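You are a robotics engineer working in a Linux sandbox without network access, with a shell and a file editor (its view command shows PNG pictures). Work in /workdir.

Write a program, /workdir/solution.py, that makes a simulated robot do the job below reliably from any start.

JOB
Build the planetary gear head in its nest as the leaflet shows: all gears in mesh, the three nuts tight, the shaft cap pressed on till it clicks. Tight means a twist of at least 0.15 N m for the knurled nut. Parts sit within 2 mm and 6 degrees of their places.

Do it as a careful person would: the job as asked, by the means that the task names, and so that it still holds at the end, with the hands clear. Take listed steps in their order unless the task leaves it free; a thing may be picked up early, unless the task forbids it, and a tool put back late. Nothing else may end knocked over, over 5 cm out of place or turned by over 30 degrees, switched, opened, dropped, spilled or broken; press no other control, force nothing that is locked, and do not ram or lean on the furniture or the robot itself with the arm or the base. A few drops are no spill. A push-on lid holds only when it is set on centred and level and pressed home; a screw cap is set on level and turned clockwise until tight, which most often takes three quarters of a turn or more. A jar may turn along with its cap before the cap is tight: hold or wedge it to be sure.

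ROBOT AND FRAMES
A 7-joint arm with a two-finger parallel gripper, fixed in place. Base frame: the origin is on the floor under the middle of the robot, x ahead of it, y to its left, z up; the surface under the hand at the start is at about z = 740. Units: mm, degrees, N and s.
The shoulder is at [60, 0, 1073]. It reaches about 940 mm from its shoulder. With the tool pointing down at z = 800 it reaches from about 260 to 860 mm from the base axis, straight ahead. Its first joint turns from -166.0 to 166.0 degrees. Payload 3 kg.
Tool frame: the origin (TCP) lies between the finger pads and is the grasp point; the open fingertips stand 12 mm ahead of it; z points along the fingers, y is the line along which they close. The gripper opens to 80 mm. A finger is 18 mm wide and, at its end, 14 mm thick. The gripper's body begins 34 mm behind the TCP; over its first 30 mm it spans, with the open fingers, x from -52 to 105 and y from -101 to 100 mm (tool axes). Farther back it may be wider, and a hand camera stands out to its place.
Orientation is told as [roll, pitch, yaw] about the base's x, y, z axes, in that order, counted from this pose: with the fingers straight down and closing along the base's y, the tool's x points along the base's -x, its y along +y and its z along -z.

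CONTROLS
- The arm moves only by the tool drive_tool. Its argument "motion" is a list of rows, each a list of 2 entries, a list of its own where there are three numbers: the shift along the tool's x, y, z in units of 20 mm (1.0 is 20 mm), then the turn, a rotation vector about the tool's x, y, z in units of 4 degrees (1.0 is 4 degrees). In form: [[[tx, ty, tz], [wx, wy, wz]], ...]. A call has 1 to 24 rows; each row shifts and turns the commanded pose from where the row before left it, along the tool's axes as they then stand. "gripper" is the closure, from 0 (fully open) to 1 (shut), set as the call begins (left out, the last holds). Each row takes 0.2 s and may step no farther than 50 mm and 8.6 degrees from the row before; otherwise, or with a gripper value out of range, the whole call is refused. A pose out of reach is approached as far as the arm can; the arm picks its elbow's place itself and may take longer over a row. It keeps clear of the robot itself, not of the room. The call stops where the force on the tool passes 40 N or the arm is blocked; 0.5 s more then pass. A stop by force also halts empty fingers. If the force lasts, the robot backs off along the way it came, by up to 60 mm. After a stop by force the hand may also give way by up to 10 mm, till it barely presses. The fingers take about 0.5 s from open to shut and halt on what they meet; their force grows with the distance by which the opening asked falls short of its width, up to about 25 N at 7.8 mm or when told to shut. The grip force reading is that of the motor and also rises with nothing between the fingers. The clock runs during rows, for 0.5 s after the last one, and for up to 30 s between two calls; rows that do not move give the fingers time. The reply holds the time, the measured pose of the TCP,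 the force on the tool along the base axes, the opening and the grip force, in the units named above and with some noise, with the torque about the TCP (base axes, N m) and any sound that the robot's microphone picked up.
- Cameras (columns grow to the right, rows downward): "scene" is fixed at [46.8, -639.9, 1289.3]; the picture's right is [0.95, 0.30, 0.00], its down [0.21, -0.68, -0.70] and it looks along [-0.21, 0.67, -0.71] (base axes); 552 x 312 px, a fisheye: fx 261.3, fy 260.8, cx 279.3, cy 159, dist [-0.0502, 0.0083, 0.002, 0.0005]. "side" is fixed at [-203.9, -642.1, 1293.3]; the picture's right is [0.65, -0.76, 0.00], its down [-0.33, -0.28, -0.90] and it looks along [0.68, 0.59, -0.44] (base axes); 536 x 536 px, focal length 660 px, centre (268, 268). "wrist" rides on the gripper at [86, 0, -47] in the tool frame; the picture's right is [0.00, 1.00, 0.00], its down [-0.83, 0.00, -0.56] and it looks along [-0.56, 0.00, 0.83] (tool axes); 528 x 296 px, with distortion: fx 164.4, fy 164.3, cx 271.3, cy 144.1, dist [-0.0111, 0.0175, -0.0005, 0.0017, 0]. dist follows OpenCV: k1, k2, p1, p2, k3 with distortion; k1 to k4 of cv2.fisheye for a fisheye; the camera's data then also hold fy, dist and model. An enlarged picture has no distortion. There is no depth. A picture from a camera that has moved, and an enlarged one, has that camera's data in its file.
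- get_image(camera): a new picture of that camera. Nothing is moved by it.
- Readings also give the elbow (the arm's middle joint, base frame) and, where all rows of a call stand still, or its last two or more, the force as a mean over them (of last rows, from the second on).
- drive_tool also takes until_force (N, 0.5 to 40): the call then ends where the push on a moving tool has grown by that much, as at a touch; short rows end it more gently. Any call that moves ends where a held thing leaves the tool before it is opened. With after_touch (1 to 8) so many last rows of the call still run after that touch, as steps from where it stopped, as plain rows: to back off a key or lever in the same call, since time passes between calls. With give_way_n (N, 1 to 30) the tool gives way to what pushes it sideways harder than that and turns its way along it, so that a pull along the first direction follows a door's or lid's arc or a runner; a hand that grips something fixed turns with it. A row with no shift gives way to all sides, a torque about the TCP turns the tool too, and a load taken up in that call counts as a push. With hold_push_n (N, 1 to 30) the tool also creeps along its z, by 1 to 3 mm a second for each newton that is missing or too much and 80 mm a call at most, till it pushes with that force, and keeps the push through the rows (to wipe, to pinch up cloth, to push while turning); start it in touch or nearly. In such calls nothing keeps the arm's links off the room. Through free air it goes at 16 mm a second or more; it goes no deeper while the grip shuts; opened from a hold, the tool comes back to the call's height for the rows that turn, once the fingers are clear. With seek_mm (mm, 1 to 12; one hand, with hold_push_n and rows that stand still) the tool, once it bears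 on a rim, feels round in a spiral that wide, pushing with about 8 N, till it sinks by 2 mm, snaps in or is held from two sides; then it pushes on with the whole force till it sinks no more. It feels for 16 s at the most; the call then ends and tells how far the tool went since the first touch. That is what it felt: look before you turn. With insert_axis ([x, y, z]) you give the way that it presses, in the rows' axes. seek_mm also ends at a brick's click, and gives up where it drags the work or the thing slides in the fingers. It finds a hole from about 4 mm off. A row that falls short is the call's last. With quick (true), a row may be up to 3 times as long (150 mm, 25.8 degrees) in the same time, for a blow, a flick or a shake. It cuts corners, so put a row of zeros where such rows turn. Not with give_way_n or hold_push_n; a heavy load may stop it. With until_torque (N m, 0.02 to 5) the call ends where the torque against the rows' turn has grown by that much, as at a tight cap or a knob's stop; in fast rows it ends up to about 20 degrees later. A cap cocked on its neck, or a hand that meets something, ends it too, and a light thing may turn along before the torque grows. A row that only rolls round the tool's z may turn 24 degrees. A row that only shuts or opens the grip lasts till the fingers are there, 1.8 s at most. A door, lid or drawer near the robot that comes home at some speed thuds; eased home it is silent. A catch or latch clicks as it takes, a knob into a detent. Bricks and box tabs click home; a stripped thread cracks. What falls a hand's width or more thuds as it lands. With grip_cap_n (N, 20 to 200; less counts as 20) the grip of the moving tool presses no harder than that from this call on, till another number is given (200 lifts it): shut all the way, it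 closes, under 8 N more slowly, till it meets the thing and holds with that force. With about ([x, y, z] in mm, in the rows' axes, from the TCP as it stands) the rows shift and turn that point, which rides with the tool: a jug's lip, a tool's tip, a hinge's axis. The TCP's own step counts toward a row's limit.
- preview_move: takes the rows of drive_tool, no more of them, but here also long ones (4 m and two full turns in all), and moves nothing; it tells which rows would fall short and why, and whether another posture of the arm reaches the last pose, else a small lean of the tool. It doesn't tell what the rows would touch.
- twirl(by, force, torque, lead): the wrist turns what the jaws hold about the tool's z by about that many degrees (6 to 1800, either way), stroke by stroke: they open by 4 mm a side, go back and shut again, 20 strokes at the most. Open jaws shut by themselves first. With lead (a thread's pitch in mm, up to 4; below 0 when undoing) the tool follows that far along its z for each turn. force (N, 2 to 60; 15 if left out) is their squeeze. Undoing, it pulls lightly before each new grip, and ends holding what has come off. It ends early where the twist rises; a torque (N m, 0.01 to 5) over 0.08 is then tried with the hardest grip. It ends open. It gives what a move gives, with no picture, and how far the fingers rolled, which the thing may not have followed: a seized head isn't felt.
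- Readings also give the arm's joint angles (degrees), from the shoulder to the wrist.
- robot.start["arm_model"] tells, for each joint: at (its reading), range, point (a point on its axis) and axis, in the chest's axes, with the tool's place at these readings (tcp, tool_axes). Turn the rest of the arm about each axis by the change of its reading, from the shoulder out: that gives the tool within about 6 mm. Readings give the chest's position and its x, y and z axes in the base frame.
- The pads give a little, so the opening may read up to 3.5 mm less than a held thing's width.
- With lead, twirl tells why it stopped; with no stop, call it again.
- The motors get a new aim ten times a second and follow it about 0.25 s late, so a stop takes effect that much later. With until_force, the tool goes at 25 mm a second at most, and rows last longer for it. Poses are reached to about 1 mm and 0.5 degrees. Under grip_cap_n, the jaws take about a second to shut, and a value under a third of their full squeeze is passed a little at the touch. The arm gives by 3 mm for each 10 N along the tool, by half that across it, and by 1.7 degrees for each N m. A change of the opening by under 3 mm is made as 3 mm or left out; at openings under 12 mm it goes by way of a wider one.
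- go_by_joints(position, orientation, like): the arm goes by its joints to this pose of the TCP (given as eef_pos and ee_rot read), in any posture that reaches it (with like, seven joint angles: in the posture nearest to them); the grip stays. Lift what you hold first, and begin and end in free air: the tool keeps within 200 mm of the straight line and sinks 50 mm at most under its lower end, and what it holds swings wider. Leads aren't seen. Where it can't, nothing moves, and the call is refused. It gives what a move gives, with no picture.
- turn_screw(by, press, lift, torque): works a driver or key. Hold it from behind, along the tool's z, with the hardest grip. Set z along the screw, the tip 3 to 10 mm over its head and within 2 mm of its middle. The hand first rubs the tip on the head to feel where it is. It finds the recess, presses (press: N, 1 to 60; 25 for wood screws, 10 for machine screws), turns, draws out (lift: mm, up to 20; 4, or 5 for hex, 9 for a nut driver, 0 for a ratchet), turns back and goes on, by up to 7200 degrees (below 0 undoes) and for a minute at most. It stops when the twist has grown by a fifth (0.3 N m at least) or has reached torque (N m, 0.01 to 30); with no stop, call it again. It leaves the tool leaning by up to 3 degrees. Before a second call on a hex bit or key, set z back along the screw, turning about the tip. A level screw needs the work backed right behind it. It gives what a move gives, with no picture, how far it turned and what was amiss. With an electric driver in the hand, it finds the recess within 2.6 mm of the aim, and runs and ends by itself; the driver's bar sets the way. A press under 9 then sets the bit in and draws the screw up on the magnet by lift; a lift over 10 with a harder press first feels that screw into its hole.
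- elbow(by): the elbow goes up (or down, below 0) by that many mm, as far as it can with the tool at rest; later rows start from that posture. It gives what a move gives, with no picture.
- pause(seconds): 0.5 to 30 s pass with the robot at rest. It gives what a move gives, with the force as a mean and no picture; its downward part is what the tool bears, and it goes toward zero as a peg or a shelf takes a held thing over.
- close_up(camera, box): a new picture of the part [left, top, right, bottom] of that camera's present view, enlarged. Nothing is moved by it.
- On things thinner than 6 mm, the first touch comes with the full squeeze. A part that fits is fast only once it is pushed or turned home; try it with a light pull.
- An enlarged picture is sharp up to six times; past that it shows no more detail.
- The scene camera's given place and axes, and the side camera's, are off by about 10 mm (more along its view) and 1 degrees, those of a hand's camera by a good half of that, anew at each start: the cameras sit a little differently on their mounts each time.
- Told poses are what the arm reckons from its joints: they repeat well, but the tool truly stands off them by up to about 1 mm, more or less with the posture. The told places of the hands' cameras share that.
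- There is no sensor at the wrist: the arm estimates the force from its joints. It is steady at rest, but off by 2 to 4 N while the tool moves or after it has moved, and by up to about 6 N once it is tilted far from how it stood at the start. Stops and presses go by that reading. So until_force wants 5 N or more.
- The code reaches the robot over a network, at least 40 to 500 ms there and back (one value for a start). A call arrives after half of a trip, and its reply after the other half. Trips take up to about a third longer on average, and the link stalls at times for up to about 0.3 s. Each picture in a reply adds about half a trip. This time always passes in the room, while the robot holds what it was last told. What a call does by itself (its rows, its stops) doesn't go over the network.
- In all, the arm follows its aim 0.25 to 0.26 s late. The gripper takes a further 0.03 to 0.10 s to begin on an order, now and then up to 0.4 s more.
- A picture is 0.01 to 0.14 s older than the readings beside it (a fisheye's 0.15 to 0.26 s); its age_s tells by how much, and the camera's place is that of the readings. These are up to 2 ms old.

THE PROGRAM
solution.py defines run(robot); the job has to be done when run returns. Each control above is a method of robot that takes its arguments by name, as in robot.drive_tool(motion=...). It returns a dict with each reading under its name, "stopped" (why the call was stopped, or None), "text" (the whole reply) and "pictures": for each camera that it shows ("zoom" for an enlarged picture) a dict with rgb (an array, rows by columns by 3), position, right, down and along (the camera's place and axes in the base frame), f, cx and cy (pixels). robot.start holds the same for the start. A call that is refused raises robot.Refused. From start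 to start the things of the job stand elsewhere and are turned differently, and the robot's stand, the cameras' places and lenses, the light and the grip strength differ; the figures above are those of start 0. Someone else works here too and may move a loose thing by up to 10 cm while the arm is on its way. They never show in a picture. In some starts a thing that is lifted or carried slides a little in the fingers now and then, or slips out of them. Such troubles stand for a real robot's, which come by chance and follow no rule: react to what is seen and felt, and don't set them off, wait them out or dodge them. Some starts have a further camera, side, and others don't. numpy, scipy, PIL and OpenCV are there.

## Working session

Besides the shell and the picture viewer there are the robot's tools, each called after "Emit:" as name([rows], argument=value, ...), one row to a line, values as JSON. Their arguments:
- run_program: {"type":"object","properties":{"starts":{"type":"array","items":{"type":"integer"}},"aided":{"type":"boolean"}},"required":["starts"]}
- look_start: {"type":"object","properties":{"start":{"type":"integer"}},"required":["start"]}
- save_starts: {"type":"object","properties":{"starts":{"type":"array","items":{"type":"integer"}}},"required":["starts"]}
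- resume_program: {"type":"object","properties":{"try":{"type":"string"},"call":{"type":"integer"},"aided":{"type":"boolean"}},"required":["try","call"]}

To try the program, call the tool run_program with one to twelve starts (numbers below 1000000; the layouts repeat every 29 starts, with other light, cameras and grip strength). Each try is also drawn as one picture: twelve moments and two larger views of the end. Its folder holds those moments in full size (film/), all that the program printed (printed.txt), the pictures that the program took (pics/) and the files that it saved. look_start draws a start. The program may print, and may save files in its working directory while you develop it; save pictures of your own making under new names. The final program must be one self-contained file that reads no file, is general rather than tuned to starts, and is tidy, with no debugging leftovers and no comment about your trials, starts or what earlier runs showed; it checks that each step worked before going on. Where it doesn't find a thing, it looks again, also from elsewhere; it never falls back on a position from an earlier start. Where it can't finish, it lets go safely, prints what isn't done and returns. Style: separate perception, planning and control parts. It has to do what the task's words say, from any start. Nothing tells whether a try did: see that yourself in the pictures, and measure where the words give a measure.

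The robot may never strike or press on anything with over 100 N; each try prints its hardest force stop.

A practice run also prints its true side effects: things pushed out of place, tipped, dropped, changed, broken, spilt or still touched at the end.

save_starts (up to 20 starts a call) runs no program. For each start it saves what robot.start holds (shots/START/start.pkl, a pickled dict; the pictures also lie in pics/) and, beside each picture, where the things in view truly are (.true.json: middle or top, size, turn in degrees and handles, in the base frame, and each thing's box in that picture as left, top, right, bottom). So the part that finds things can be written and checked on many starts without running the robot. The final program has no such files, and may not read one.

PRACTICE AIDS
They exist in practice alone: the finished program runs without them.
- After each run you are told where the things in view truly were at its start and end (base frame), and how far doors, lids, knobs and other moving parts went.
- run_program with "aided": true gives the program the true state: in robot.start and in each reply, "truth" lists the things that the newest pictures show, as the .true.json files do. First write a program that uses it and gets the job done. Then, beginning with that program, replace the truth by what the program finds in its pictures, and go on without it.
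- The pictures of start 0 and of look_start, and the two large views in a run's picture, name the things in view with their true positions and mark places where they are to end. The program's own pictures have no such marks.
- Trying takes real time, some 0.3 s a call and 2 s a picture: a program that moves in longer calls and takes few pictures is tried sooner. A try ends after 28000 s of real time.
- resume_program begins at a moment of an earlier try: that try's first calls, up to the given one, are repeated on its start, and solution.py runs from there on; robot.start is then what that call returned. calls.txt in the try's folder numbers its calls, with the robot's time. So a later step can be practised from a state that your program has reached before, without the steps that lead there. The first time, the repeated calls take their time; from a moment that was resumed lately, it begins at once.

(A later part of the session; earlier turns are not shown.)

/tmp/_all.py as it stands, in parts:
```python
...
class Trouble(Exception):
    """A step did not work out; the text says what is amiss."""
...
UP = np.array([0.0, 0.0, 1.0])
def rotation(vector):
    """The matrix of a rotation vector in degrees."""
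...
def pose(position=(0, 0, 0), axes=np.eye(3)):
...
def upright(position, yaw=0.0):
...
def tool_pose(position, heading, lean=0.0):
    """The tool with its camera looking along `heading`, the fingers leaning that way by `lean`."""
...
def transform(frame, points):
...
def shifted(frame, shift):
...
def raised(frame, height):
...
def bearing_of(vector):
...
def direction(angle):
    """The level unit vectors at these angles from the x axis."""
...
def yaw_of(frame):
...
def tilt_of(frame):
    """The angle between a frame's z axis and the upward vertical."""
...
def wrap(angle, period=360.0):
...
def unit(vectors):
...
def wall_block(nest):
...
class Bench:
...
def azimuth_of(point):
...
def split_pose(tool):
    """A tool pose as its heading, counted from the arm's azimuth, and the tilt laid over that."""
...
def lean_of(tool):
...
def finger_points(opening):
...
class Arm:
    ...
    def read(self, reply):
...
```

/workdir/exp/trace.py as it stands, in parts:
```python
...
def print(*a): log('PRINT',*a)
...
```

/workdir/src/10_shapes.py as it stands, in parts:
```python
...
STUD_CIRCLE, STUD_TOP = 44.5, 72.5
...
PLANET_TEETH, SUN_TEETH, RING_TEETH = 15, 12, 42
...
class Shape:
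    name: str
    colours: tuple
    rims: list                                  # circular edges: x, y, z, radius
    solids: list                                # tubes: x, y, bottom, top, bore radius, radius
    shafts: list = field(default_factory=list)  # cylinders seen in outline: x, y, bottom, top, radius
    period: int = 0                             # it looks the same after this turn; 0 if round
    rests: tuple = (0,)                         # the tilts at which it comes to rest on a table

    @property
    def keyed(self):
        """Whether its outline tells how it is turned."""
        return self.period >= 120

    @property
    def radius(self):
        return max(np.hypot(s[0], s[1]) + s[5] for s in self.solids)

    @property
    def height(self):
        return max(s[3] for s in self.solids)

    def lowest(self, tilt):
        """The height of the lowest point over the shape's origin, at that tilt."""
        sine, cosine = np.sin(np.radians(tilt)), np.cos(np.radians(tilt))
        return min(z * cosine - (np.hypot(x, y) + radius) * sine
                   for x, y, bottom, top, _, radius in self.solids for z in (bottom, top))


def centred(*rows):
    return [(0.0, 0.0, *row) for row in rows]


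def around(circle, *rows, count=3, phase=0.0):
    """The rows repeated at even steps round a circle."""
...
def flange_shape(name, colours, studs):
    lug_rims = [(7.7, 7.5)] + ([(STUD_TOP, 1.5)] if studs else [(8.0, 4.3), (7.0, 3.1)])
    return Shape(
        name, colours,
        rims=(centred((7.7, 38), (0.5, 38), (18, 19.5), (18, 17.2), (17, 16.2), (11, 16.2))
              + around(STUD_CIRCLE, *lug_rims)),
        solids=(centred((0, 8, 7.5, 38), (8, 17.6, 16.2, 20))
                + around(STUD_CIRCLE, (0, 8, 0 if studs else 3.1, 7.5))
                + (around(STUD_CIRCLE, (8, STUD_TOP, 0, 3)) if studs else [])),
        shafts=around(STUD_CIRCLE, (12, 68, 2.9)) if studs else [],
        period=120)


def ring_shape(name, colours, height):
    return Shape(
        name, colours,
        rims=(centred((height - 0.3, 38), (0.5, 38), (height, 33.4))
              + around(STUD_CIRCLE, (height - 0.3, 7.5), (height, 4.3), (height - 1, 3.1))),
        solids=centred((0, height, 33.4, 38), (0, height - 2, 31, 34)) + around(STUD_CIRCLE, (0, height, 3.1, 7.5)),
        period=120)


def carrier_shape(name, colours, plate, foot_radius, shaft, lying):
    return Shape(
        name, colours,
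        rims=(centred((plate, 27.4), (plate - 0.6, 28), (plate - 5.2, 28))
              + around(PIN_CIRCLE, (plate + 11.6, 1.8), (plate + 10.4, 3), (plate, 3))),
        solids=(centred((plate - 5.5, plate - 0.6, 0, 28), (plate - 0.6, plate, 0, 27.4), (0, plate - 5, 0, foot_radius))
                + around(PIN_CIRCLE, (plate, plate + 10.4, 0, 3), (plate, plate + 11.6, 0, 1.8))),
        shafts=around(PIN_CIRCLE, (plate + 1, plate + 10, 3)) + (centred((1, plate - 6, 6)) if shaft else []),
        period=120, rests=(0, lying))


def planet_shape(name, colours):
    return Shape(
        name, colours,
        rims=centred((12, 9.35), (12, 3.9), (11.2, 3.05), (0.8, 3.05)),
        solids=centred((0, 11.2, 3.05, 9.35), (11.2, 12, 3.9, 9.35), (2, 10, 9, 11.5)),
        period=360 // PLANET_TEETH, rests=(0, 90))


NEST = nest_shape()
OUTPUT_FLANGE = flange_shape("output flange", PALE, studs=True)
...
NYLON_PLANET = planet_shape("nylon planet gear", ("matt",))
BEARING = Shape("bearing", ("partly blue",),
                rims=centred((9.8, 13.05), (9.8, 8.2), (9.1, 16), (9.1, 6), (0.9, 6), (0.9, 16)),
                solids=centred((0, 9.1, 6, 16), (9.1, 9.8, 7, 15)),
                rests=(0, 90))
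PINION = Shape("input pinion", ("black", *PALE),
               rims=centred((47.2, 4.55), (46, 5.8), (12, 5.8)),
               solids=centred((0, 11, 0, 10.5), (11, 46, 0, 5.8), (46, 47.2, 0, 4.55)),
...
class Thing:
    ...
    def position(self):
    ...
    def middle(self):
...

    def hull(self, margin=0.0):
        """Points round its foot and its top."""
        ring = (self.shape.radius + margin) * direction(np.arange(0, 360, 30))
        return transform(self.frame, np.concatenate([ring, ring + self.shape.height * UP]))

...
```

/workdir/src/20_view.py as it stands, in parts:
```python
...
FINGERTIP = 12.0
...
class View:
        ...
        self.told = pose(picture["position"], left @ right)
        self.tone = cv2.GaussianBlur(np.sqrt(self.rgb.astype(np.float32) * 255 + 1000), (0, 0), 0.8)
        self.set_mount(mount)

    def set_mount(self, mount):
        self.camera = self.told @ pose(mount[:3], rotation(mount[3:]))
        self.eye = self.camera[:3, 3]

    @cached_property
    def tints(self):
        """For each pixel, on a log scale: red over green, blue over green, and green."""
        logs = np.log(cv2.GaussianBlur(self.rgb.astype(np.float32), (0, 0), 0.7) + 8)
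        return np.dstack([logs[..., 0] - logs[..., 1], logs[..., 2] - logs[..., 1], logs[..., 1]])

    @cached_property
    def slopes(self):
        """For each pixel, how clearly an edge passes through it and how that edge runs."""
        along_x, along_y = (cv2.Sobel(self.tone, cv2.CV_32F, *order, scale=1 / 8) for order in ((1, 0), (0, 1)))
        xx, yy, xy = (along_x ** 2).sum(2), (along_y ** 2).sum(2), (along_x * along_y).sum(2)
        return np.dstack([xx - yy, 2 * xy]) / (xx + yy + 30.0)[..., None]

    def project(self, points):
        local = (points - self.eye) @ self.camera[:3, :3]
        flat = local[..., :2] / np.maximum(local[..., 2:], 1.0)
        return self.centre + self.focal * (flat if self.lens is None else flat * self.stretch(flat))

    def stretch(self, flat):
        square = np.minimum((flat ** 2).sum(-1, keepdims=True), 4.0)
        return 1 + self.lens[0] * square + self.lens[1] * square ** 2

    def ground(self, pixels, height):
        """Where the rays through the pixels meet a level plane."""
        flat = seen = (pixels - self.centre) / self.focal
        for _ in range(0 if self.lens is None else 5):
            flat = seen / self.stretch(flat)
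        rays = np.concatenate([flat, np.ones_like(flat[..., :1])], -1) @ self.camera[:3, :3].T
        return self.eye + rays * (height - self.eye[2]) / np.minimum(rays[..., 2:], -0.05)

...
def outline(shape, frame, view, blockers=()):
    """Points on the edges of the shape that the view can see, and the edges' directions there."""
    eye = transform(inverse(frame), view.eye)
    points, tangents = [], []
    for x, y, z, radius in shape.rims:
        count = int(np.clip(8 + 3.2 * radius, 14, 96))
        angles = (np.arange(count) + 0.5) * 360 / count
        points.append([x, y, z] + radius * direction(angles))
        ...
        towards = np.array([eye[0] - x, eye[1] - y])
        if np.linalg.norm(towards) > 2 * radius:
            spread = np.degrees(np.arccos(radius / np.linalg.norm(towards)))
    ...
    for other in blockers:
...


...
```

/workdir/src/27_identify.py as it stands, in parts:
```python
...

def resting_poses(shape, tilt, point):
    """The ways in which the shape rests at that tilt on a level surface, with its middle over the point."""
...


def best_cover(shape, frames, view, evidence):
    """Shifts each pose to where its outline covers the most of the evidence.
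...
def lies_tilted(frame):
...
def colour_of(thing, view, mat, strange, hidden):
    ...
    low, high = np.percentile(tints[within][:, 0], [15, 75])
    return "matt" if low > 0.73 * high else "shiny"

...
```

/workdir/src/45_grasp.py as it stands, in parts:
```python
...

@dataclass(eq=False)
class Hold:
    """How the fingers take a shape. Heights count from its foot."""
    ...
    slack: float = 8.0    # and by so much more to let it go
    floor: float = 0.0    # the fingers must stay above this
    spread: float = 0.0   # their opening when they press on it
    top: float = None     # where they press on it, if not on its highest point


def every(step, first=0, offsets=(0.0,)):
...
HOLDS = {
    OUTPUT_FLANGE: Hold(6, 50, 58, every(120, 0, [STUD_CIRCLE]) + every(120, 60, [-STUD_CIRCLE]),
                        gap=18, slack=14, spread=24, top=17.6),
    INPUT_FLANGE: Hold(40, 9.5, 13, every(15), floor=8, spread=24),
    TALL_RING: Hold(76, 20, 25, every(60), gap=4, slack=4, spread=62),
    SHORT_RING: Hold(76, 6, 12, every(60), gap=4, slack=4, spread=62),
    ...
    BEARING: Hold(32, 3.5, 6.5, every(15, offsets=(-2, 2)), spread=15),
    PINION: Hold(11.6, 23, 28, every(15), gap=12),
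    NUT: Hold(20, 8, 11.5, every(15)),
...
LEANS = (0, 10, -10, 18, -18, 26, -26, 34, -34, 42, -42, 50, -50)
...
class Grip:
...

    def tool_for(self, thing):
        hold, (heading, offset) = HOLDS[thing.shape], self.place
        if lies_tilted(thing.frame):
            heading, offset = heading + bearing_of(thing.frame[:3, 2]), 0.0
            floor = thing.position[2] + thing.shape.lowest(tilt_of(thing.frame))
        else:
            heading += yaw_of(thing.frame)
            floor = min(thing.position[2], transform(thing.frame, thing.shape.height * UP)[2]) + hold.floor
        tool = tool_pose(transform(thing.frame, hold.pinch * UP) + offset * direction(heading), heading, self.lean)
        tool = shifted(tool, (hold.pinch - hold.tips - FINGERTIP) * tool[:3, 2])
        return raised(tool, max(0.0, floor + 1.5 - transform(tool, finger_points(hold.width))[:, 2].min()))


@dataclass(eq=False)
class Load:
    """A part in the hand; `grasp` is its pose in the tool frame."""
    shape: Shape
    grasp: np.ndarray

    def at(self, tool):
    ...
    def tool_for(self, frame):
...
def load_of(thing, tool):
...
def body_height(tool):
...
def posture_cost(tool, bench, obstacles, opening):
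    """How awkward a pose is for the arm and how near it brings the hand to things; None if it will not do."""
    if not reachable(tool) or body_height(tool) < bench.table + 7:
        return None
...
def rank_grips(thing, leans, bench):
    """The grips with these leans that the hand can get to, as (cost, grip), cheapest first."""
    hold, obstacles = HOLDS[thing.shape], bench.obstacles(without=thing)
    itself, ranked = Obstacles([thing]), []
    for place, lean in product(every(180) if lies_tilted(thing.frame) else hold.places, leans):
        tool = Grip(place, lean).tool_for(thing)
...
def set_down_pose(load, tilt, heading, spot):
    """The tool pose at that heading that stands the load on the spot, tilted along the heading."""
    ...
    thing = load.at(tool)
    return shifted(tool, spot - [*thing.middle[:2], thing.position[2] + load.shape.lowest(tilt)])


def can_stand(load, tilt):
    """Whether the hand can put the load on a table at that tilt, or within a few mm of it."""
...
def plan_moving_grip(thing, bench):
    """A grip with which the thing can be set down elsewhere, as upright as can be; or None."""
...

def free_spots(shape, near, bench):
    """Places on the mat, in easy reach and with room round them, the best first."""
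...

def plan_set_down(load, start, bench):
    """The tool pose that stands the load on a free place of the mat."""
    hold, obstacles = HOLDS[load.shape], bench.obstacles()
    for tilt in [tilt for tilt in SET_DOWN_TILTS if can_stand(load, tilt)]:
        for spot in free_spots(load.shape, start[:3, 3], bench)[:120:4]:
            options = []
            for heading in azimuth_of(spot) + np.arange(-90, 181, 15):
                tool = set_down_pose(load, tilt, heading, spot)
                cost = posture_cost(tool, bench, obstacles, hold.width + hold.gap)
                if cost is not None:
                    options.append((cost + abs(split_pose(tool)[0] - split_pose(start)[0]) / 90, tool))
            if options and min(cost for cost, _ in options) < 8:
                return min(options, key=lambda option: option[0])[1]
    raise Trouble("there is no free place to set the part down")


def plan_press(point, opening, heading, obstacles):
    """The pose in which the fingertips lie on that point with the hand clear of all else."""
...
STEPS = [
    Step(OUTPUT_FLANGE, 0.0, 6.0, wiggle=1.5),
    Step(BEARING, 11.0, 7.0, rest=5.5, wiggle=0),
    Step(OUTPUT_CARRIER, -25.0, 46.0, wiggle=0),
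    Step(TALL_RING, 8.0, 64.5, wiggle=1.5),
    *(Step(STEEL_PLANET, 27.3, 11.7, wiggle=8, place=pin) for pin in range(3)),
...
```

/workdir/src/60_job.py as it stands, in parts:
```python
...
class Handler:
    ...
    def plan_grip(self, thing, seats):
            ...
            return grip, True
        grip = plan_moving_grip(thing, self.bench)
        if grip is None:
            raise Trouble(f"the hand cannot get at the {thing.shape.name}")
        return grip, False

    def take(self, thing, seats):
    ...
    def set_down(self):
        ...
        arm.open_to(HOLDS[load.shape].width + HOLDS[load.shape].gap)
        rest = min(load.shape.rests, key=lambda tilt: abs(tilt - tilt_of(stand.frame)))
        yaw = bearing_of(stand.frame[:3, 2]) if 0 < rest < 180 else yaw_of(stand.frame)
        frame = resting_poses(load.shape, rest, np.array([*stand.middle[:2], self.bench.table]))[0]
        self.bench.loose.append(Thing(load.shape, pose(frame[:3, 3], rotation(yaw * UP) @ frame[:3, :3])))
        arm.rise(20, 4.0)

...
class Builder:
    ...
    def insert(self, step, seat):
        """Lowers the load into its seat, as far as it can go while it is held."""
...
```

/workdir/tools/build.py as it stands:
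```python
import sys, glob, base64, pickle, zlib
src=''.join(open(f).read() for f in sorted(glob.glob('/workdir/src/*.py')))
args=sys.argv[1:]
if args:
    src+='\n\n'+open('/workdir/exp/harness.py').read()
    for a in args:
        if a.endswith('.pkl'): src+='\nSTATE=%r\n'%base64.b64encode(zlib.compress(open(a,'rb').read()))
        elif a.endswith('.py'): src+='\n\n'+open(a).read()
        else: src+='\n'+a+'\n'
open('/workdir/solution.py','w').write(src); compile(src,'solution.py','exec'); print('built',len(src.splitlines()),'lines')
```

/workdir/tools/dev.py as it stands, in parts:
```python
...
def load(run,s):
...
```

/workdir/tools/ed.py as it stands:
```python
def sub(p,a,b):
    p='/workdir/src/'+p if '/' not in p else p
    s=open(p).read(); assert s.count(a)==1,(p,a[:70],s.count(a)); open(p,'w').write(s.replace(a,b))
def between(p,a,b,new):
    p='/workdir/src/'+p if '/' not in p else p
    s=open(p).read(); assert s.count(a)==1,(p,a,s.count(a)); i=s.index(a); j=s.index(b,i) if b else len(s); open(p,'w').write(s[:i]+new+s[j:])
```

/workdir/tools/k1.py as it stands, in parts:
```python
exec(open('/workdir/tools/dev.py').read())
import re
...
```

```bash
cd /workdir && cat > /tmp/e.py <<'E'
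import sys; sys.path.insert(0,'/workdir/tools')
from ed import *
p='10_shapes.py'
sub(p,'''    rests: tuple = (0,)                         # the tilts at which it comes to rest on a table
''','''    rests: tuple = (0,)                         # the tilts at which it comes to rest on a table
    reversible: bool = False                    # either of its faces may be the upper one
''')
between(p,'    def lowest(self, tilt):','def centred','''    def lowest(self, axes):
        """The height of the lowest point over the shape's origin, when it is turned so."""
        return min(axes[2] @ (x, y, z) - radius * np.hypot(*axes[2, :2])
                   for x, y, bottom, top, _, radius in self.solids for z in (bottom, top))


def both_faces(height, *rims):
    """Rims of the upper face, given by depth and radius, and their like on the lower face."""
    return [(z, radius) for depth, radius in rims for z in (height - depth, depth)]


''')
between(p,'def ring_shape','def carrier_shape','''def ring_shape(name, colours, height):
    return Shape(
        name, colours,
        rims=(centred(*both_faces(height, (0.3, 38), (0, 33.4)))
              + around(STUD_CIRCLE, *both_faces(height, (0.3, 7.5), (0, 4.3), (1, 3.1)))),
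        solids=(centred((0, height, 33.4, 38), (2, height - 2, 31, 34))
                + around(STUD_CIRCLE, (0, height, 3.1, 7.5))),
        shafts=centred((1, height - 1, 38)) + around(STUD_CIRCLE, (1, height - 1, 7.5)),
        period=120, rests=(0, 90), reversible=True)


''')
between(p,'def planet_shape','NEST = ','''def planet_shape(name, colours):
    return Shape(
        name, colours,
        rims=centred(*both_faces(12, (0, 9.35), (0, 3.9), (0.8, 3.05))),
        solids=centred((0.8, 11.2, 3.05, 9.35), (0, 12, 3.9, 9.35), (2, 10, 9, 11.5)),
        period=360 // PLANET_TEETH, rests=(0, 90), reversible=True)


''')
between(p,'BEARING = Shape','PINION = ','''BEARING = Shape("bearing", ("partly blue",),
                rims=centred(*both_faces(9.8, (0.1, 13.05), (0.1, 8.25), (0.6, 16), (0.6, 6))),
                solids=centred((0.6, 9.2, 6, 16), (0, 9.8, 7, 15)),
                shafts=centred((1, 9, 16)),
                rests=(0, 90), reversible=True)
''')
sub(p,'''        period=120)


def ring_shape''','''        period=120, rests=(0, 101) if studs else (0, 180))


def ring_shape''')
sub(p,'period=120, rests=(0, lying))','period=120, rests=(0, lying, 180))')
sub(p,'''    def hull(self, margin=0.0):''','''    @property
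    def floor(self):
        """The height of its lowest point."""
        return self.position[2] + self.shape.lowest(self.frame[:3, :3])

    def reversed(self):
        return Thing(self.shape, self.frame @ pose(self.shape.height * UP, rotation([180, 0, 0])))

    def hull(self, margin=0.0):''')
sub('20_view.py','if np.linalg.norm(towards) > 2 * radius:','if np.linalg.norm(towards) > 1.3 * radius:')
p='27_identify.py'
between(p,'def resting_poses','def best_cover','''def resting_pose(shape, tilt, yaw, point):
    """The shape at rest on a level surface with its middle over the point. Lying, it has a lug or a pin on top."""
    axes = rotation([0, 0, yaw]) @ rotation([0, tilt, 0]) @ rotation([0, 0, 180 if 0 < tilt < 180 else 0])
    return pose(point - axes[:, 2] * shape.height / 2 * [1, 1, 0] - shape.lowest(axes) * UP, axes)


def resting_poses(shape, tilt, point):
    """The ways in which the shape rests at that tilt that look different."""
    if 0 < tilt < 180:
        yaws = range(0, 180 if shape.reversible else 360, 15 if shape.radius < 30 else 10)
    else:
        yaws = range(0, shape.period, 8) if shape.keyed else [0]
    return [resting_pose(shape, tilt, yaw, point) for yaw in yaws]


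''')
sub(p,'''    return "matt" if low > 0.73 * high else "shiny"''','''    slant = np.degrees(np.arccos(unit(view.eye - thing.middle)[2]))
    return "matt" if low > (0.55 + 0.0035 * slant) * high else "shiny"''')
p='45_grasp.py'
between(p,'    def tool_for(self, thing):','@dataclass(eq=False)\nclass Load','''    def tool_for(self, thing):
        hold, (heading, offset) = HOLDS[thing.shape], self.place
        pinch, roll, floor = transform(thing.frame, hold.pinch * UP), 0.0, thing.floor
        if not lies_tilted(thing.frame):
            heading += yaw_of(thing.frame)
            pinch, floor = pinch + offset * direction(heading), floor + hold.floor * (thing.frame[2, 2] > 0)
        else:
            heading += bearing_of(thing.frame[:3, 2])
            if thing.shape.radius > STUD_CIRCLE:
                roll = -wrap(bearing_of(thing.frame[2, :2]), 120)
                pinch = pinch + abs(offset) * rotation(roll * thing.frame[:3, 2]) @ unit(
                    UP - thing.frame[2, 2] * thing.frame[:3, 2])
        tool = pose(pinch, rotation(roll * thing.frame[:3, 2]) @ tool_pose(pinch, heading, self.lean)[:3, :3])
        tool = shifted(tool, (hold.pinch - hold.tips - FINGERTIP) * tool[:3, 2])
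        return raised(tool, max(0.0, floor + 1.5 - transform(tool, finger_points(hold.width))[:, 2].min()))


''')
sub(p,'''    for place, lean in product(every(180) if lies_tilted(thing.frame) else hold.places, leans):''','''    places = every(180, offsets=[hold.places[0][1]]) if lies_tilted(thing.frame) else hold.places
    for place, lean in product(places, leans):''')
sub(p,'[*thing.middle[:2], thing.position[2] + load.shape.lowest(tilt)]','[*thing.middle[:2], thing.floor]')
sub('60_job.py','''        frame = resting_poses(load.shape, rest, np.array([*stand.middle[:2], self.bench.table]))[0]
        self.bench.loose.append(Thing(load.shape, pose(frame[:3, 3], rotation(yaw * UP) @ frame[:3, :3])))
''','''        frame = resting_pose(load.shape, rest, yaw, np.array([*stand.middle[:2], self.bench.table]))
        self.bench.loose.append(Thing(load.shape, frame))
''')
E
python3 /tmp/e.py; cat > tools/g2.py <<'E'
exec(open('/workdir/tools/dev.py').read())
nest=upright([500,0,740]); b=Bench(740,nest,[wall_block(nest)],[Thing(NEST,nest)],[],[s.shape for s in STEPS])
for sh in dict.fromkeys(b.wanted):
    for tilt in sh.rests[1:]:
        row=[]
        for yaw in (0,60,120,180,240,300):
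            t=Thing(sh,resting_pose(sh,tilt,yaw,np.array([480,-250,740.]))); b.loose=[t]; t0=time.time()
            g=plan_moving_grip(t,b)
            if g is None: row.append('none'); continue
            tool=g.tool_for(t); L=load_of(t,tool); b.loose=[]
            try: d=plan_set_down(L,tool,b); row.append('%d:%d>%d@%d'%(g.place[0],g.lean,lean_of(d),tilt_of(L.at(d).frame)))
            except Trouble: row.append('%d:%d>nospot'%(g.place[0],g.lean))
        print('%-18s %3d'%(sh.name,tilt),' '.join(row),'%.1fs'%(time.time()-t0))
E
python3 tools/g2.py
```

```text
output flange      101 180:50>50@0 none 180:18>82@0 180:18>82@0 180:18>83@0 180:18>83@0 0.3s
bearing             90 none none 180:26>50@14 180:26>50@14 180:26>50@14 180:26>50@14 0.1s
output carrier      65 0:-26>39@0 0:-26>39@0 180:0>65@0 180:0>65@0 180:0>65@0 180:0>65@0 0.1s
output carrier     180 none none none none none none 1.0s
tall ring gear      90 none none none none none none 0.7s
steel planet gear   90 none none none none none none 0.1s
stage carrier       36 0:-18>18@0 0:-18>18@0 180:0>36@0 180:0>36@0 180:0>36@0 180:0>36@0 0.1s
stage carrier      180 none none none none none none 0.6s
short ring gear     90 none none none none none none 0.5s
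nylon planet gear   90 none none none none none none 0.1s
input pinion        97 none none 180:18>64@14 180:18>65@14 180:18>65@14 180:18>65@14 0.1s
input flange       180 none none none none none none 0.4s
knurled nut         60 0:-42>17@0 0:-42>17@0 180:18>41@0 180:10>50@0 180:10>50@0 180:10>50@0 0.1s
knurled nut         90 none none none none none none 0.1s
knurled nut        180 none none none none none none 0.4s
shaft cap           90 none none none none none none 0.1s
shaft cap          180 none none none none none none 0.4s
```

```bash
cd /workdir && grep -n "def tool_for(self, thing)" -A18 src/45_grasp.py | head -24; grep -n "SET_DOWN_TILTS\|LEANS" src/*.py
```

```text
51:    def tool_for(self, thing):
52-        hold, (heading, offset) = HOLDS[thing.shape], self.place
53-        pinch, roll, floor = transform(thing.frame, hold.pinch * UP), 0.0, thing.floor
54-        if not lies_tilted(thing.frame):
55-            heading += yaw_of(thing.frame)
56-            pinch, floor = pinch + offset * direction(heading), floor + hold.floor * (thing.frame[2, 2] > 0)
57-        else:
58-            heading += bearing_of(thing.frame[:3, 2])
59-            if thing.shape.radius > STUD_CIRCLE:
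60-                roll = -wrap(bearing_of(thing.frame[2, :2]), 120)
61-                pinch = pinch + abs(offset) * rotation(roll * thing.frame[:3, 2]) @ unit(
62-                    UP - thing.frame[2, 2] * thing.frame[:3, 2])
63-        tool = pose(pinch, rotation(roll * thing.frame[:3, 2]) @ tool_pose(pinch, heading, self.lean)[:3, :3])
64-        tool = shifted(tool, (hold.pinch - hold.tips - FINGERTIP) * tool[:3, 2])
65-        return raised(tool, max(0.0, floor + 1.5 - transform(tool, finger_points(hold.width))[:, 2].min()))
66-
67-
68-@dataclass(eq=False)
69-class Load:
src/45_grasp.py:41:LEANS = (0, 10, -10, 18, -18, 26, -26, 34, -34, 42, -42, 50, -50)
src/45_grasp.py:42:SET_DOWN_TILTS = (0, 14, 90)
src/45_grasp.py:163:    ranked = rank_grips(thing, LEANS, bench)
src/45_grasp.py:164:    for tilt in [tilt for tilt in SET_DOWN_TILTS if tilt < max(1, tilt_of(thing.frame) - 30)]:
src/45_grasp.py:189:    for tilt in [tilt for tilt in SET_DOWN_TILTS if can_stand(load, tilt)]:
```

```bash
cd /workdir && cat > /tmp/e.py <<'E'
import sys; sys.path.insert(0,'/workdir/tools')
from ed import *
p='10_shapes.py'
sub(p,'''

def both_faces''','''
    @cached_property
    def weight_heights(self):
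        """For each whole degree of tilt, how high its centre of mass is when it touches a table."""
        volumes = [(radius ** 2 - bore ** 2) * (top - bottom) for _, _, bottom, top, bore, radius in self.solids]
        centre = np.average([(solid[2] + solid[3]) / 2 for solid in self.solids], weights=volumes)
        return [centre * np.cos(np.radians(tilt)) - self.lowest(tilted(tilt)) for tilt in range(181)]

    def falls_to(self, tilt):
        """The rest that it finds when it is let go on a table at that tilt."""
        tilt, heights = int(np.clip(round(tilt), 0, 180)), self.weight_heights
        while (lower := min((tilt, max(tilt - 1, 0), min(tilt + 1, 180)), key=heights.__getitem__)) != tilt:
            tilt = lower
        return min(self.rests, key=lambda rest: abs(rest - tilt))


def tilted(tilt):
    """The axes of a shape that is tilted towards x; lying, it has one of its three lugs or pins on top."""
    return rotation([0, tilt, 0]) @ rotation([0, 0, 180 if 0 < tilt < 180 else 0])


def both_faces''')
sub('27_identify.py','''    """The shape at rest on a level surface with its middle over the point. Lying, it has a lug or a pin on top."""
    axes = rotation([0, 0, yaw]) @ rotation([0, tilt, 0]) @ rotation([0, 0, 180 if 0 < tilt < 180 else 0])
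''','''    """The shape at rest on a level surface, with its middle over the point."""
    axes = rotation([0, 0, yaw]) @ tilted(tilt)
''')
p='45_grasp.py'
sub(p,'''    floor: float = 0.0    # the fingers must stay above this
''','''    floor: float = 0.0    # the fingers must stay above this
    aside: float = 0.0    # how far from its axis they pinch it
    along: tuple = (0,)   # when it lies, they may pinch it so much farther along its axis
''')
sub(p,'gap=18, slack=14, spread=24, top=17.6)','gap=18, slack=14, aside=STUD_CIRCLE, spread=24, top=17.6)')
sub(p,'every(15), gap=12),','every(15), gap=12, along=(0, 11)),')
sub(p,'''LEANS = (0, 10, -10, 18, -18, 26, -26, 34, -34, 42, -42, 50, -50)
SET_DOWN_TILTS = (0, 14, 90)
''','''LEANS = (0, 8, 14, 18, 22, 26, 30, 38, -10, -18, -26, -34, -42, -47, -52, -57, -62)
BODY_CLEARANCE = 6.0
''')
between(p,'    def tool_for(self, thing):','@dataclass(eq=False)\nclass Load','''    def tool_for(self, thing):
        hold, (heading, offset), frame = HOLDS[thing.shape], self.place, thing.frame
        if lies_tilted(frame):
            heading += bearing_of(frame[:3, 2])
            roll = wrap(bearing_of(frame[2, :2]), 120) if thing.shape.radius > STUD_CIRCLE else 0.0
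            pinch = transform(frame, hold.aside * direction(bearing_of(frame[2, :2]) - roll) + (hold.pinch + offset) * UP)
            tool = pose(pinch, rotation(-roll * frame[:3, 2]) @ tool_pose(pinch, heading, self.lean)[:3, :3])
        else:
            heading += yaw_of(frame)
            tool = tool_pose(transform(frame, hold.pinch * UP) + offset * direction(heading), heading, self.lean)
        tool = shifted(tool, (hold.pinch - hold.tips - FINGERTIP) * tool[:3, 2])
        floor = thing.floor + 1.5 + hold.floor * (tilt_of(frame) < 10)
        lacking = max(0.0, floor - transform(tool, finger_points(hold.width))[:, 2].min())
        return shifted(tool, lacking * UP + min(lacking, 4.0) * tool[:3, 2] * [1, 1, 0])


''')
sub(p,'body_height(tool) < bench.table + 7','body_height(tool) < bench.table + BODY_CLEARANCE')
sub(p,'every(180, offsets=[hold.places[0][1]])','every(180, offsets=hold.along)')
between(p,'def can_stand','def free_spots','''def best_release(load):
    """The tilt at which the load is best let go on a table, so that it falls as nearly upright as can be.
    Gives (cost, tilt), or None."""
    shape, options = load.shape, []
    for tilt in range(0, 130, 4):
        rests = {shape.falls_to(tilt + error) for error in (-6, 6)}
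        tool = set_down_pose(load, tilt, 0.0, np.zeros(3))
        fingers = transform(tool, finger_points(HOLDS[shape].width))
        if len(rests) == 1 and body_height(tool) > BODY_CLEARANCE and fingers[:, 2].min() > -3:
            options.append((min(rests) + abs(tilt - min(rests)) / 2 + lean_of(tool) / 12, tilt))
    return min(options, default=None)


def plan_moving_grip(thing, bench):
    """A grip with which the thing can be set down elsewhere, more upright if it lies. Gives (cost, grip), or None."""
    options, releases, tilt = [], {}, tilt_of(thing.frame)
    for cost, grip in rank_grips(thing, LEANS, bench):
        kind = (grip.place if lies_tilted(thing.frame) else None, grip.lean)
        if kind not in releases:
            releases[kind] = best_release(load_of(thing, grip.tool_for(thing)))
        if releases[kind] and thing.shape.falls_to(releases[kind][1]) < max(1, tilt - 15):
            options.append((cost + releases[kind][0], grip))
    return min(options, key=lambda option: option[0], default=None)


''')
between(p,'def plan_set_down','def plan_press','''def plan_set_down(load, start, bench):
    """The tool pose that stands the load on a free place of the mat."""
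    hold, obstacles = HOLDS[load.shape], bench.obstacles()
    _, tilt = best_release(load) or (0, 0)
    for spot in free_spots(load.shape, start[:3, 3], bench)[:200:4]:
        options = []
        for heading in azimuth_of(spot) + np.arange(-105, 196, 15):
            tool = set_down_pose(load, tilt, heading, spot)
            cost = posture_cost(tool, bench, obstacles, hold.width + hold.gap)
            if cost is not None:
                options.append((cost + abs(split_pose(tool)[0] - split_pose(start)[0]) / 90, tool))
        if options and min(cost for cost, _ in options) < 8:
            return min(options, key=lambda option: option[0])[1]
    raise Trouble("there is no free place to set the part down")


''')
p='60_job.py'
sub(p,'''        grip = plan_moving_grip(thing, self.bench)
        if grip is None:
            raise Trouble(f"the hand cannot get at the {thing.shape.name}")
        return grip, False
''','''        ways = [thing, thing.reversed()] if thing.shape.reversible and lies_tilted(thing.frame) else [thing]
        options = [(*plan, way.frame) for way in ways if (plan := plan_moving_grip(way, self.bench))]
        if not options:
            raise Trouble(f"the hand cannot get at the {thing.shape.name}")
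        _, grip, thing.frame = min(options, key=lambda option: option[0])
        return grip, False
''')
sub(p,'''        rest = min(load.shape.rests, key=lambda tilt: abs(tilt - tilt_of(stand.frame)))
''','''        rest = load.shape.falls_to(tilt_of(stand.frame))
''')
sub('45_grasp.py','''    hold, obstacles = HOLDS[thing.shape], bench.obstacles(without=thing)
    itself''','''    hold, obstacles = HOLDS[thing.shape], bench.obstacles(without=thing)
    itself''')
E
python3 /tmp/e.py; sed -i 's/g=plan_moving_grip(t,b)/g=plan_moving_grip(t,b); g=g and g[1]/; s/for sh in dict.fromkeys(b.wanted):/for sh in dict.fromkeys(b.wanted):\n    h=np.array(sh.weight_heights); print("   ",[(t,"min" if h[t]<h[t-1] else "max") for t in range(1,180) if (h[t]-h[t-1])*(h[t+1]-h[t])<0])/' tools/g2.py; python3 tools/g2.py
```

```text
    [(77, 'max'), (101, 'min'), (158, 'max')]
output flange      101 0:-57>44@0 0:-57>44@0 180:18>82@0 180:14>87@0 180:14>86@0 180:14>87@0 0.6s
    [(75, 'max'), (90, 'min'), (105, 'max')]
bearing             90 0:-57>21@11 0:-57>21@11 180:26>52@12 180:26>52@11 180:26>52@11 180:26>52@12 0.2s
    [(8, 'max'), (65, 'min'), (107, 'max'), (144, 'min'), (150, 'max')]
output carrier      65 0:-26>39@0 0:-26>39@0 180:14>50@0 180:0>65@0 180:0>65@0 180:0>65@0 0.3s
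output carrier     180 240:-52>28@100 180:-52>27@100 120:-52>28@100 60:-52>28@100 0:-52>28@100 300:-52>28@100 1.1s
    [(68, 'max'), (90, 'min'), (112, 'max')]
tall ring gear      90 0:-62>28@0 0:-62>28@0 0:-62>28@0 0:-62>28@0 0:-62>28@0 0:-62>28@0 0.9s
    [(71, 'max'), (90, 'min'), (109, 'max')]
steel planet gear   90 0:-52>21@16 0:-52>21@16 180:22>52@15 180:22>52@15 180:22>52@15 180:22>52@16 0.2s
    [(87, 'max'), (90, 'min'), (97, 'max')]
stage carrier       36 0:-18>18@0 0:-18>18@0 180:14>21@0 180:0>36@0 180:0>36@0 180:0>36@0 0.3s
stage carrier      180 none none none none none none 0.6s
    [(76, 'max'), (90, 'min'), (104, 'max')]
short ring gear     90 0:-62>24@4 0:-62>24@3 0:-62>24@4 0:-62>24@4 0:-62>24@4 0:-62>24@3 0.7s
    [(71, 'max'), (90, 'min'), (109, 'max')]
nylon planet gear   90 0:-52>21@16 0:-52>21@16 180:22>52@15 180:22>52@15 180:22>52@15 180:22>52@16 0.2s
    [(31, 'max'), (97, 'min'), (171, 'max')]
input pinion        97 0:-52>32@12 0:-52>32@11 180:22>70@3 180:22>70@4 180:22>70@3 180:22>71@4 0.4s
    [(83, 'max'), (90, 'min'), (95, 'max')]
input flange       180 105:22>82@75 120:8>83@88 345:22>81@75 0:8>83@88 225:22>82@75 240:8>83@88 0.5s
    [(34, 'max'), (60, 'min'), (71, 'max'), (90, 'min'), (119, 'max')]
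knurled nut         60 0:-42>17@0 0:-42>17@0 180:14>46@0 180:8>52@0 180:8>52@0 180:8>52@0 0.2s
knurled nut         90 0:-52>21@16 0:-52>21@16 180:22>52@15 180:22>52@15 180:22>52@15 180:22>52@16 0.2s
knurled nut        180 105:22>50@108 45:22>50@108 345:22>50@108 285:22>50@108 225:22>50@108 165:22>50@108 0.5s
    [(49, 'max'), (90, 'min'), (120, 'max')]
shaft cap           90 0:-52>21@16 0:-52>21@16 180:22>52@15 180:22>52@15 180:22>52@15 180:22>52@16 0.2s
shaft cap          180 105:22>50@108 45:22>50@108 345:22>50@108 285:22>50@108 225:22>50@108 165:22>50@108 0.5s
```

```bash
cd /workdir && python3 tools/build.py exp/trace.py "Builder.ATTEMPTS=4" "Scout.SURVEY_HEIGHTS=(320.0,230.0)"; cat > tools/sm.sh <<'E'
#!/bin/bash
for d in $(ls -d $(printf "/workdir/runs/%03d_*" $1) | sort -V); do echo "## ${d##*/}: $(grep -c '^==== STEP' $d/out.txt) steps; $(grep '^END' $d/out.txt)"; grep -E '^(PRINT|====|Trace|[A-Za-z]*Error)|passed its limit' $d/out.txt | awk '/^====/{s=$3" "$4" "$5; next} /passed its limit/{match($0,/limit at [0-9]+/); print "   ["s"] "$1" "substr($0,RSTART,RLENGTH); next} {sub(/^PRINT /,""); sub(/; trying again/,""); print "   ["s"] "substr($0,1,110)}' | uniq -c | sed 's/^ *1 //'; done
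E
chmod +x tools/sm.sh
```

```text
built 2334 lines
```

Emit:
run_program(starts=[0,2,4,13,17,21])

```text
start 0: the program ran to its end; ended at 1373 s after 702 calls; force stops 0; side effects: none; picture: runs/029_start0/film.png
truly, at the start (base frame, mm): output flange middle [599.0, 150.0, 776.0], turned -176.0 degrees; gear head bearing middle [608.0, 494.0, 745.0], turned -171.0 degrees; gear head bearing middle [346.0, 146.0, 745.0], turned -129.0 degrees; output carrier middle [467.0, -22.0, 772.0], turned -102.0 degrees; stage carrier middle [379.0, -74.0, 755.0], turned 158.0 degrees; tall ring gear middle [485.0, 233.0, 755.0], turned 85.0 degrees; short ring gear middle [583.0, -66.0, 749.0], turned 8.0 degrees; steel planet gear middle [382.0, 332.0, 746.0], turned 1.0 degrees; steel planet gear middle [553.0, 569.0, 746.0], turned 71.0 degrees; steel planet gear middle [659.0, 409.0, 746.0], turned -26.0 degrees; nylon planet gear middle [490.0, -404.0, 746.0], turned 29.0 degrees; nylon planet gear middle [600.0, 57.0, 746.0], turned -104.0 degrees; nylon planet gear middle [301.0, -256.0, 746.0], turned -103.0 degrees; input pinion middle [450.0, -201.0, 763.0], turned 115.0 degrees; input flange middle [592.0, -289.0, 749.0], turned -148.0 degrees; knurled nut middle [285.0, -182.0, 748.0], turned 165.0 degrees
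truly, at the end (base frame, mm): output flange middle [457.0, 94.0, 810.0], turned -120.0 degrees; gear head bearing middle [460.0, 99.0, 800.0], turned 159.0 degrees; gear head bearing middle [460.0, 100.0, 790.0], turned -105.0 degrees; output carrier middle [467.0, -22.0, 772.0], turned -102.0 degrees; stage carrier middle [379.0, -74.0, 755.0], turned 158.0 degrees; tall ring gear middle [485.0, 233.0, 755.0], turned 85.0 degrees; short ring gear middle [583.0, -66.0, 749.0], turned 8.0 degrees; steel planet gear middle [382.0, 332.0, 746.0], turned 1.0 degrees; steel planet gear middle [553.0, 569.0, 746.0], turned 71.0 degrees; steel planet gear middle [659.0, 409.0, 746.0], turned -26.0 degrees; nylon planet gear middle [490.0, -404.0, 746.0], turned 29.0 degrees; nylon planet gear middle [600.0, 57.0, 746.0], turned -104.0 degrees; nylon planet gear middle [301.0, -256.0, 746.0], turned -103.0 degrees; input pinion middle [450.0, -201.0, 763.0], turned 115.0 degrees; input flange middle [592.0, -289.0, 749.0], turned -148.0 degrees; knurled nut middle [285.0, -182.0, 748.0], turned 165.0 degrees

start 2: the program ran to its end; ended at 322 s after 168 calls; force stops 0; side effects: none; picture: runs/029_start2/film.png
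truly, at the start (base frame, mm): output flange middle [334.0, 132.0, 776.0], turned -68.0 degrees; gear head bearing middle [554.0, 486.0, 745.0], turned 84.0 degrees; gear head bearing middle [330.0, 36.0, 745.0], turned -165.0 degrees; output carrier middle [490.0, 93.0, 759.0], turned 80.0 degrees; stage carrier middle [427.0, -136.0, 755.0], turned 56.0 degrees; tall ring gear middle [713.0, 295.0, 755.0], turned 132.0 degrees; short ring gear middle [595.0, -147.0, 749.0], turned -166.0 degrees; steel planet gear middle [582.0, 230.0, 746.0], turned 178.0 degrees; steel planet gear middle [639.0, 396.0, 746.0], turned -51.0 degrees; steel planet gear middle [538.0, 376.0, 746.0], turned -75.0 degrees; nylon planet gear middle [387.0, -347.0, 746.0], turned -95.0 degrees; nylon planet gear middle [589.0, -11.0, 746.0], turned 125.0 degrees; nylon planet gear middle [472.0, -260.0, 746.0], turned 73.0 degrees; input pinion middle [376.0, -36.0, 763.0], turned -67.0 degrees; input flange middle [623.0, -288.0, 749.0], turned 57.0 degrees; knurled nut middle [318.0, -166.0, 748.0], turned 107.0 degrees
truly, at the end (base frame, mm): output flange middle [457.0, -6.0, 810.0], turned -120.0 degrees; gear head bearing middle [554.0, 486.0, 745.0], turned 84.0 degrees; gear head bearing middle [460.0, 0.0, 790.0], turned -74.0 degrees; output carrier middle [490.0, 93.0, 759.0], turned 80.0 degrees; stage carrier middle [427.0, -136.0, 755.0], turned 56.0 degrees; tall ring gear middle [713.0, 295.0, 755.0], turned 132.0 degrees; short ring gear middle [595.0, -147.0, 749.0], turned -166.0 degrees; steel planet gear middle [582.0, 230.0, 746.0], turned 178.0 degrees; steel planet gear middle [639.0, 396.0, 746.0], turned -51.0 degrees; steel planet gear middle [538.0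, 376.0, 746.0], turned -75.0 degrees; nylon planet gear middle [387.0, -347.0, 746.0], turned -95.0 degrees; nylon planet gear middle [589.0, -11.0, 746.0], turned 125.0 degrees; nylon planet gear middle [472.0, -260.0, 746.0], turned 73.0 degrees; input pinion middle [376.0, -36.0, 763.0], turned -67.0 degrees; input flange middle [623.0, -288.0, 749.0], turned 57.0 degrees; knurled nut middle [318.0, -166.0, 748.0], turned 107.0 degrees

start 4: the program ran to its end; ended at 423 s after 190 calls; force stops 0; side effects: none; picture: runs/029_start4/film.png
truly, at the start (base frame, mm): output flange middle [288.0, 475.0, 776.0], turned 123.0 degrees; gear head bearing middle [261.0, 582.0, 745.0], turned 126.0 degrees; gear head bearing middle [452.0, 643.0, 745.0], turned -3.0 degrees; output carrier middle [384.0, 335.0, 778.0], turned 142.0 degrees; stage carrier middle [610.0, 377.0, 755.0], turned -55.0 degrees; tall ring gear middle [163.0, 818.0, 755.0], turned 81.0 degrees; short ring gear middle [519.0, 447.0, 749.0], turned -68.0 degrees; steel planet gear middle [157.0, 542.0, 746.0], turned -177.0 degrees; steel planet gear middle [167.0, 472.0, 746.0], turned -150.0 degrees; steel planet gear middle [58.0, 614.0, 746.0], turned -169.0 degrees; nylon planet gear middle [639.0, 86.0, 746.0], turned -79.0 degrees; nylon planet gear middle [438.0, 285.0, 746.0], turned 48.0 degrees; nylon planet gear middle [844.0, 147.0, 746.0], turned -132.0 degrees; input pinion middle [697.0, 150.0, 763.0], turned 132.0 degrees; input flange middle [645.0, 249.0, 749.0], turned -177.0 degrees; knurled nut middle [472.0, 66.0, 748.0], turned -78.0 degrees
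truly, at the end (base frame, mm): output flange middle [402.0, 397.0, 813.0], turned 49.0 degrees; gear head bearing middle [261.0, 582.0, 745.0], turned 126.0 degrees; gear head bearing middle [452.0, 643.0, 745.0], turned -3.0 degrees; output carrier middle [324.0, 312.0, 759.0], turned 66.0 degrees; stage carrier middle [610.0, 377.0, 755.0], turned -55.0 degrees; tall ring gear middle [163.0, 818.0, 755.0], turned 81.0 degrees; short ring gear middle [519.0, 447.0, 749.0], turned -68.0 degrees; steel planet gear middle [157.0, 542.0, 746.0], turned -177.0 degrees; steel planet gear middle [167.0, 472.0, 746.0], turned -150.0 degrees; steel planet gear middle [58.0, 614.0, 746.0], turned -169.0 degrees; nylon planet gear middle [639.0, 86.0, 746.0], turned -79.0 degrees; nylon planet gear middle [438.0, 285.0, 746.0], turned 48.0 degrees; nylon planet gear middle [844.0, 147.0, 746.0], turned -132.0 degrees; input pinion middle [697.0, 150.0, 763.0], turned 132.0 degrees; input flange middle [645.0, 249.0, 749.0], turned -177.0 degrees; knurled nut middle [472.0, 66.0, 748.0], turned -78.0 degrees

start 13: the program ran to its end; ended at 578 s after 330 calls; force stops 2, the hardest at 40 N; side effects: none; picture: runs/029_start13/film.png
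truly, at the start (base frame, mm): output flange middle [731.0, 352.0, 776.0], turned 78.0 degrees; gear head bearing middle [413.0, 278.0, 745.0], turned -100.0 degrees; gear head bearing middle [440.0, 430.0, 745.0], turned 149.0 degrees; output carrier middle [357.0, 71.0, 758.0], turned 60.0 degrees; stage carrier middle [513.0, -285.0, 755.0], turned 32.0 degrees; tall ring gear middle [334.0, 475.0, 755.0], turned 148.0 degrees; short ring gear middle [587.0, 69.0, 749.0], turned 160.0 degrees; steel planet gear middle [469.0, 279.0, 746.0], turned 63.0 degrees; steel planet gear middle [474.0, 146.0, 746.0], turned -74.0 degrees; steel planet gear middle [527.0, 404.0, 746.0], turned 168.0 degrees; nylon planet gear middle [558.0, -211.0, 746.0], turned -10.0 degrees; nylon planet gear middle [303.0, -58.0, 746.0], turned 67.0 degrees; nylon planet gear middle [398.0, -432.0, 746.0], turned -22.0 degrees; input pinion middle [632.0, -242.0, 763.0], turned -137.0 degrees; input flange middle [444.0, -134.0, 749.0], turned -83.0 degrees; knurled nut middle [305.0, -330.0, 748.0], turned -156.0 degrees
truly, at the end (base frame, mm): output flange middle [467.0, 50.0, 810.0], turned 0.0 degrees; gear head bearing middle [460.0, 50.0, 790.0], turned -130.0 degrees; gear head bearing middle [440.0, 430.0, 745.0], turned 149.0 degrees; output carrier middle [460.0, 50.0, 781.0], turned 60.0 degrees; stage carrier middle [513.0, -285.0, 755.0], turned 32.0 degrees; tall ring gear middle [456.0, 56.0, 797.0], turned 120.0 degrees; short ring gear middle [587.0, 69.0, 749.0], turned 160.0 degrees; steel planet gear middle [450.0, 67.0, 807.0], turned 72.0 degrees; steel planet gear middle [480.0, 50.0, 807.0], turned -120.0 degrees; steel planet gear middle [450.0,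 32.0, 807.0], turned 119.0 degrees; nylon planet gear middle [558.0, -211.0, 746.0], turned -10.0 degrees; nylon planet gear middle [303.0, -58.0, 746.0], turned 67.0 degrees; nylon planet gear middle [398.0, -432.0, 746.0], turned -22.0 degrees; input pinion middle [632.0, -242.0, 763.0], turned -137.0 degrees; input flange middle [444.0, -134.0, 749.0], turned -83.0 degrees; knurled nut middle [305.0, -330.0, 748.0], turned -156.0 degrees

start 17: the program ran to its end; ended at 416 s after 236 calls; force stops 0; side effects: none; picture: runs/029_start17/film.png
truly, at the start (base frame, mm): output flange middle [429.0, 174.0, 776.0], turned -172.0 degrees; gear head bearing middle [388.0, 362.0, 745.0], turned -15.0 degrees; gear head bearing middle [512.0, 571.0, 745.0], turned 24.0 degrees; output carrier middle [638.0, 92.0, 772.0], turned 42.0 degrees; stage carrier middle [350.0, -3.0, 755.0], turned 112.0 degrees; tall ring gear middle [499.0, 407.0, 755.0], turned 143.0 degrees; short ring gear middle [622.0, -42.0, 749.0], turned 88.0 degrees; steel planet gear middle [619.0, 199.0, 746.0], turned -139.0 degrees; steel planet gear middle [633.0, 407.0, 746.0], turned -5.0 degrees; steel planet gear middle [816.0, 443.0, 746.0], turned 146.0 degrees; nylon planet gear middle [367.0, -181.0, 746.0], turned -22.0 degrees; nylon planet gear middle [362.0, -243.0, 746.0], turned 37.0 degrees; nylon planet gear middle [494.0, -181.0, 746.0], turned 165.0 degrees; input pinion middle [539.0, 129.0, 763.0], turned -60.0 degrees; input flange middle [604.0, -196.0, 749.0], turned -77.0 degrees; knurled nut middle [402.0, -104.0, 748.0], turned -24.0 degrees
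truly, at the end (base frame, mm): output flange middle [457.0, 56.0, 810.0], turned 120.0 degrees; gear head bearing middle [460.0, 50.0, 790.0], turned -45.0 degrees; gear head bearing middle [512.0, 571.0, 745.0], turned 24.0 degrees; output carrier middle [460.0, 50.0, 781.0], turned 60.0 degrees; stage carrier middle [350.0, -3.0, 755.0], turned 112.0 degrees; tall ring gear middle [457.0, 55.0, 797.0], turned 120.0 degrees; short ring gear middle [622.0, -42.0, 749.0], turned 88.0 degrees; steel planet gear middle [619.0, 199.0, 746.0], turned -139.0 degrees; steel planet gear middle [633.0, 407.0, 746.0], turned -5.0 degrees; steel planet gear middle [816.0, 443.0, 746.0], turned 146.0 degrees; nylon planet gear middle [367.0, -181.0, 746.0], turned -22.0 degrees; nylon planet gear middle [362.0, -243.0, 746.0], turned 37.0 degrees; nylon planet gear middle [494.0, -181.0, 746.0], turned 165.0 degrees; input pinion middle [539.0, 129.0, 763.0], turned -60.0 degrees; input flange middle [604.0, -196.0, 749.0], turned -77.0 degrees; knurled nut middle [402.0, -104.0, 748.0], turned -24.0 degrees

start 21: the program ran to its end; ended at 577 s after 320 calls; force stops 0; side effects: none; picture: runs/029_start21/film.png
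truly, at the start (base frame, mm): output flange middle [427.0, -66.0, 776.0], turned -139.0 degrees; gear head bearing middle [512.0, 96.0, 745.0], turned -168.0 degrees; gear head bearing middle [542.0, 222.0, 745.0], turned 163.0 degrees; output carrier middle [777.0, 406.0, 772.0], turned -65.0 degrees; stage carrier middle [643.0, 75.0, 755.0], turned -104.0 degrees; tall ring gear middle [662.0, 243.0, 755.0], turned 153.0 degrees; short ring gear middle [493.0, -356.0, 749.0], turned -136.0 degrees; steel planet gear middle [413.0, 227.0, 746.0], turned -46.0 degrees; steel planet gear middle [456.0, 73.0, 746.0], turned 171.0 degrees; steel planet gear middle [671.0, 410.0, 746.0], turned 162.0 degrees; nylon planet gear middle [857.0, -194.0, 746.0], turned 19.0 degrees; nylon planet gear middle [483.0, -188.0, 746.0], turned 52.0 degrees; nylon planet gear middle [808.0, -417.0, 746.0], turned -87.0 degrees; input pinion middle [657.0, -456.0, 763.0], turned -144.0 degrees; input flange middle [643.0, -316.0, 749.0], turned 149.0 degrees; knurled nut middle [615.0, -211.0, 748.0], turned 105.0 degrees
truly, at the end (base frame, mm): output flange middle [556.0, -6.0, 810.0], turned -120.0 degrees; gear head bearing middle [560.0, 0.0, 790.0], turned 176.0 degrees; gear head bearing middle [542.0, 222.0, 745.0], turned 163.0 degrees; output carrier middle [560.0, 0.0, 781.0], turned -65.0 degrees; stage carrier middle [643.0, 75.0, 755.0], turned -104.0 degrees; tall ring gear middle [557.0, 6.0, 797.0], turned 120.0 degrees; short ring gear middle [493.0, -356.0, 749.0], turned -136.0 degrees; steel planet gear middle [552.0, 18.0, 807.0], turned -42.0 degrees; steel planet gear middle [580.0, -2.0, 807.0], turned -157.0 degrees; steel planet gear middle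 [548.0, -17.0, 807.0], turned 129.0 degrees; nylon planet gear middle [857.0, -194.0, 746.0], turned 19.0 degrees; nylon planet gear middle [483.0, -188.0, 746.0], turned 52.0 degrees; nylon planet gear middle [808.0, -417.0, 746.0], turned -87.0 degrees; input pinion middle [657.0, -456.0, 763.0], turned -144.0 degrees; input flange middle [643.0, -316.0, 749.0], turned 149.0 degrees; knurled nut middle [615.0, -211.0, 748.0], turned 105.0 degrees
```

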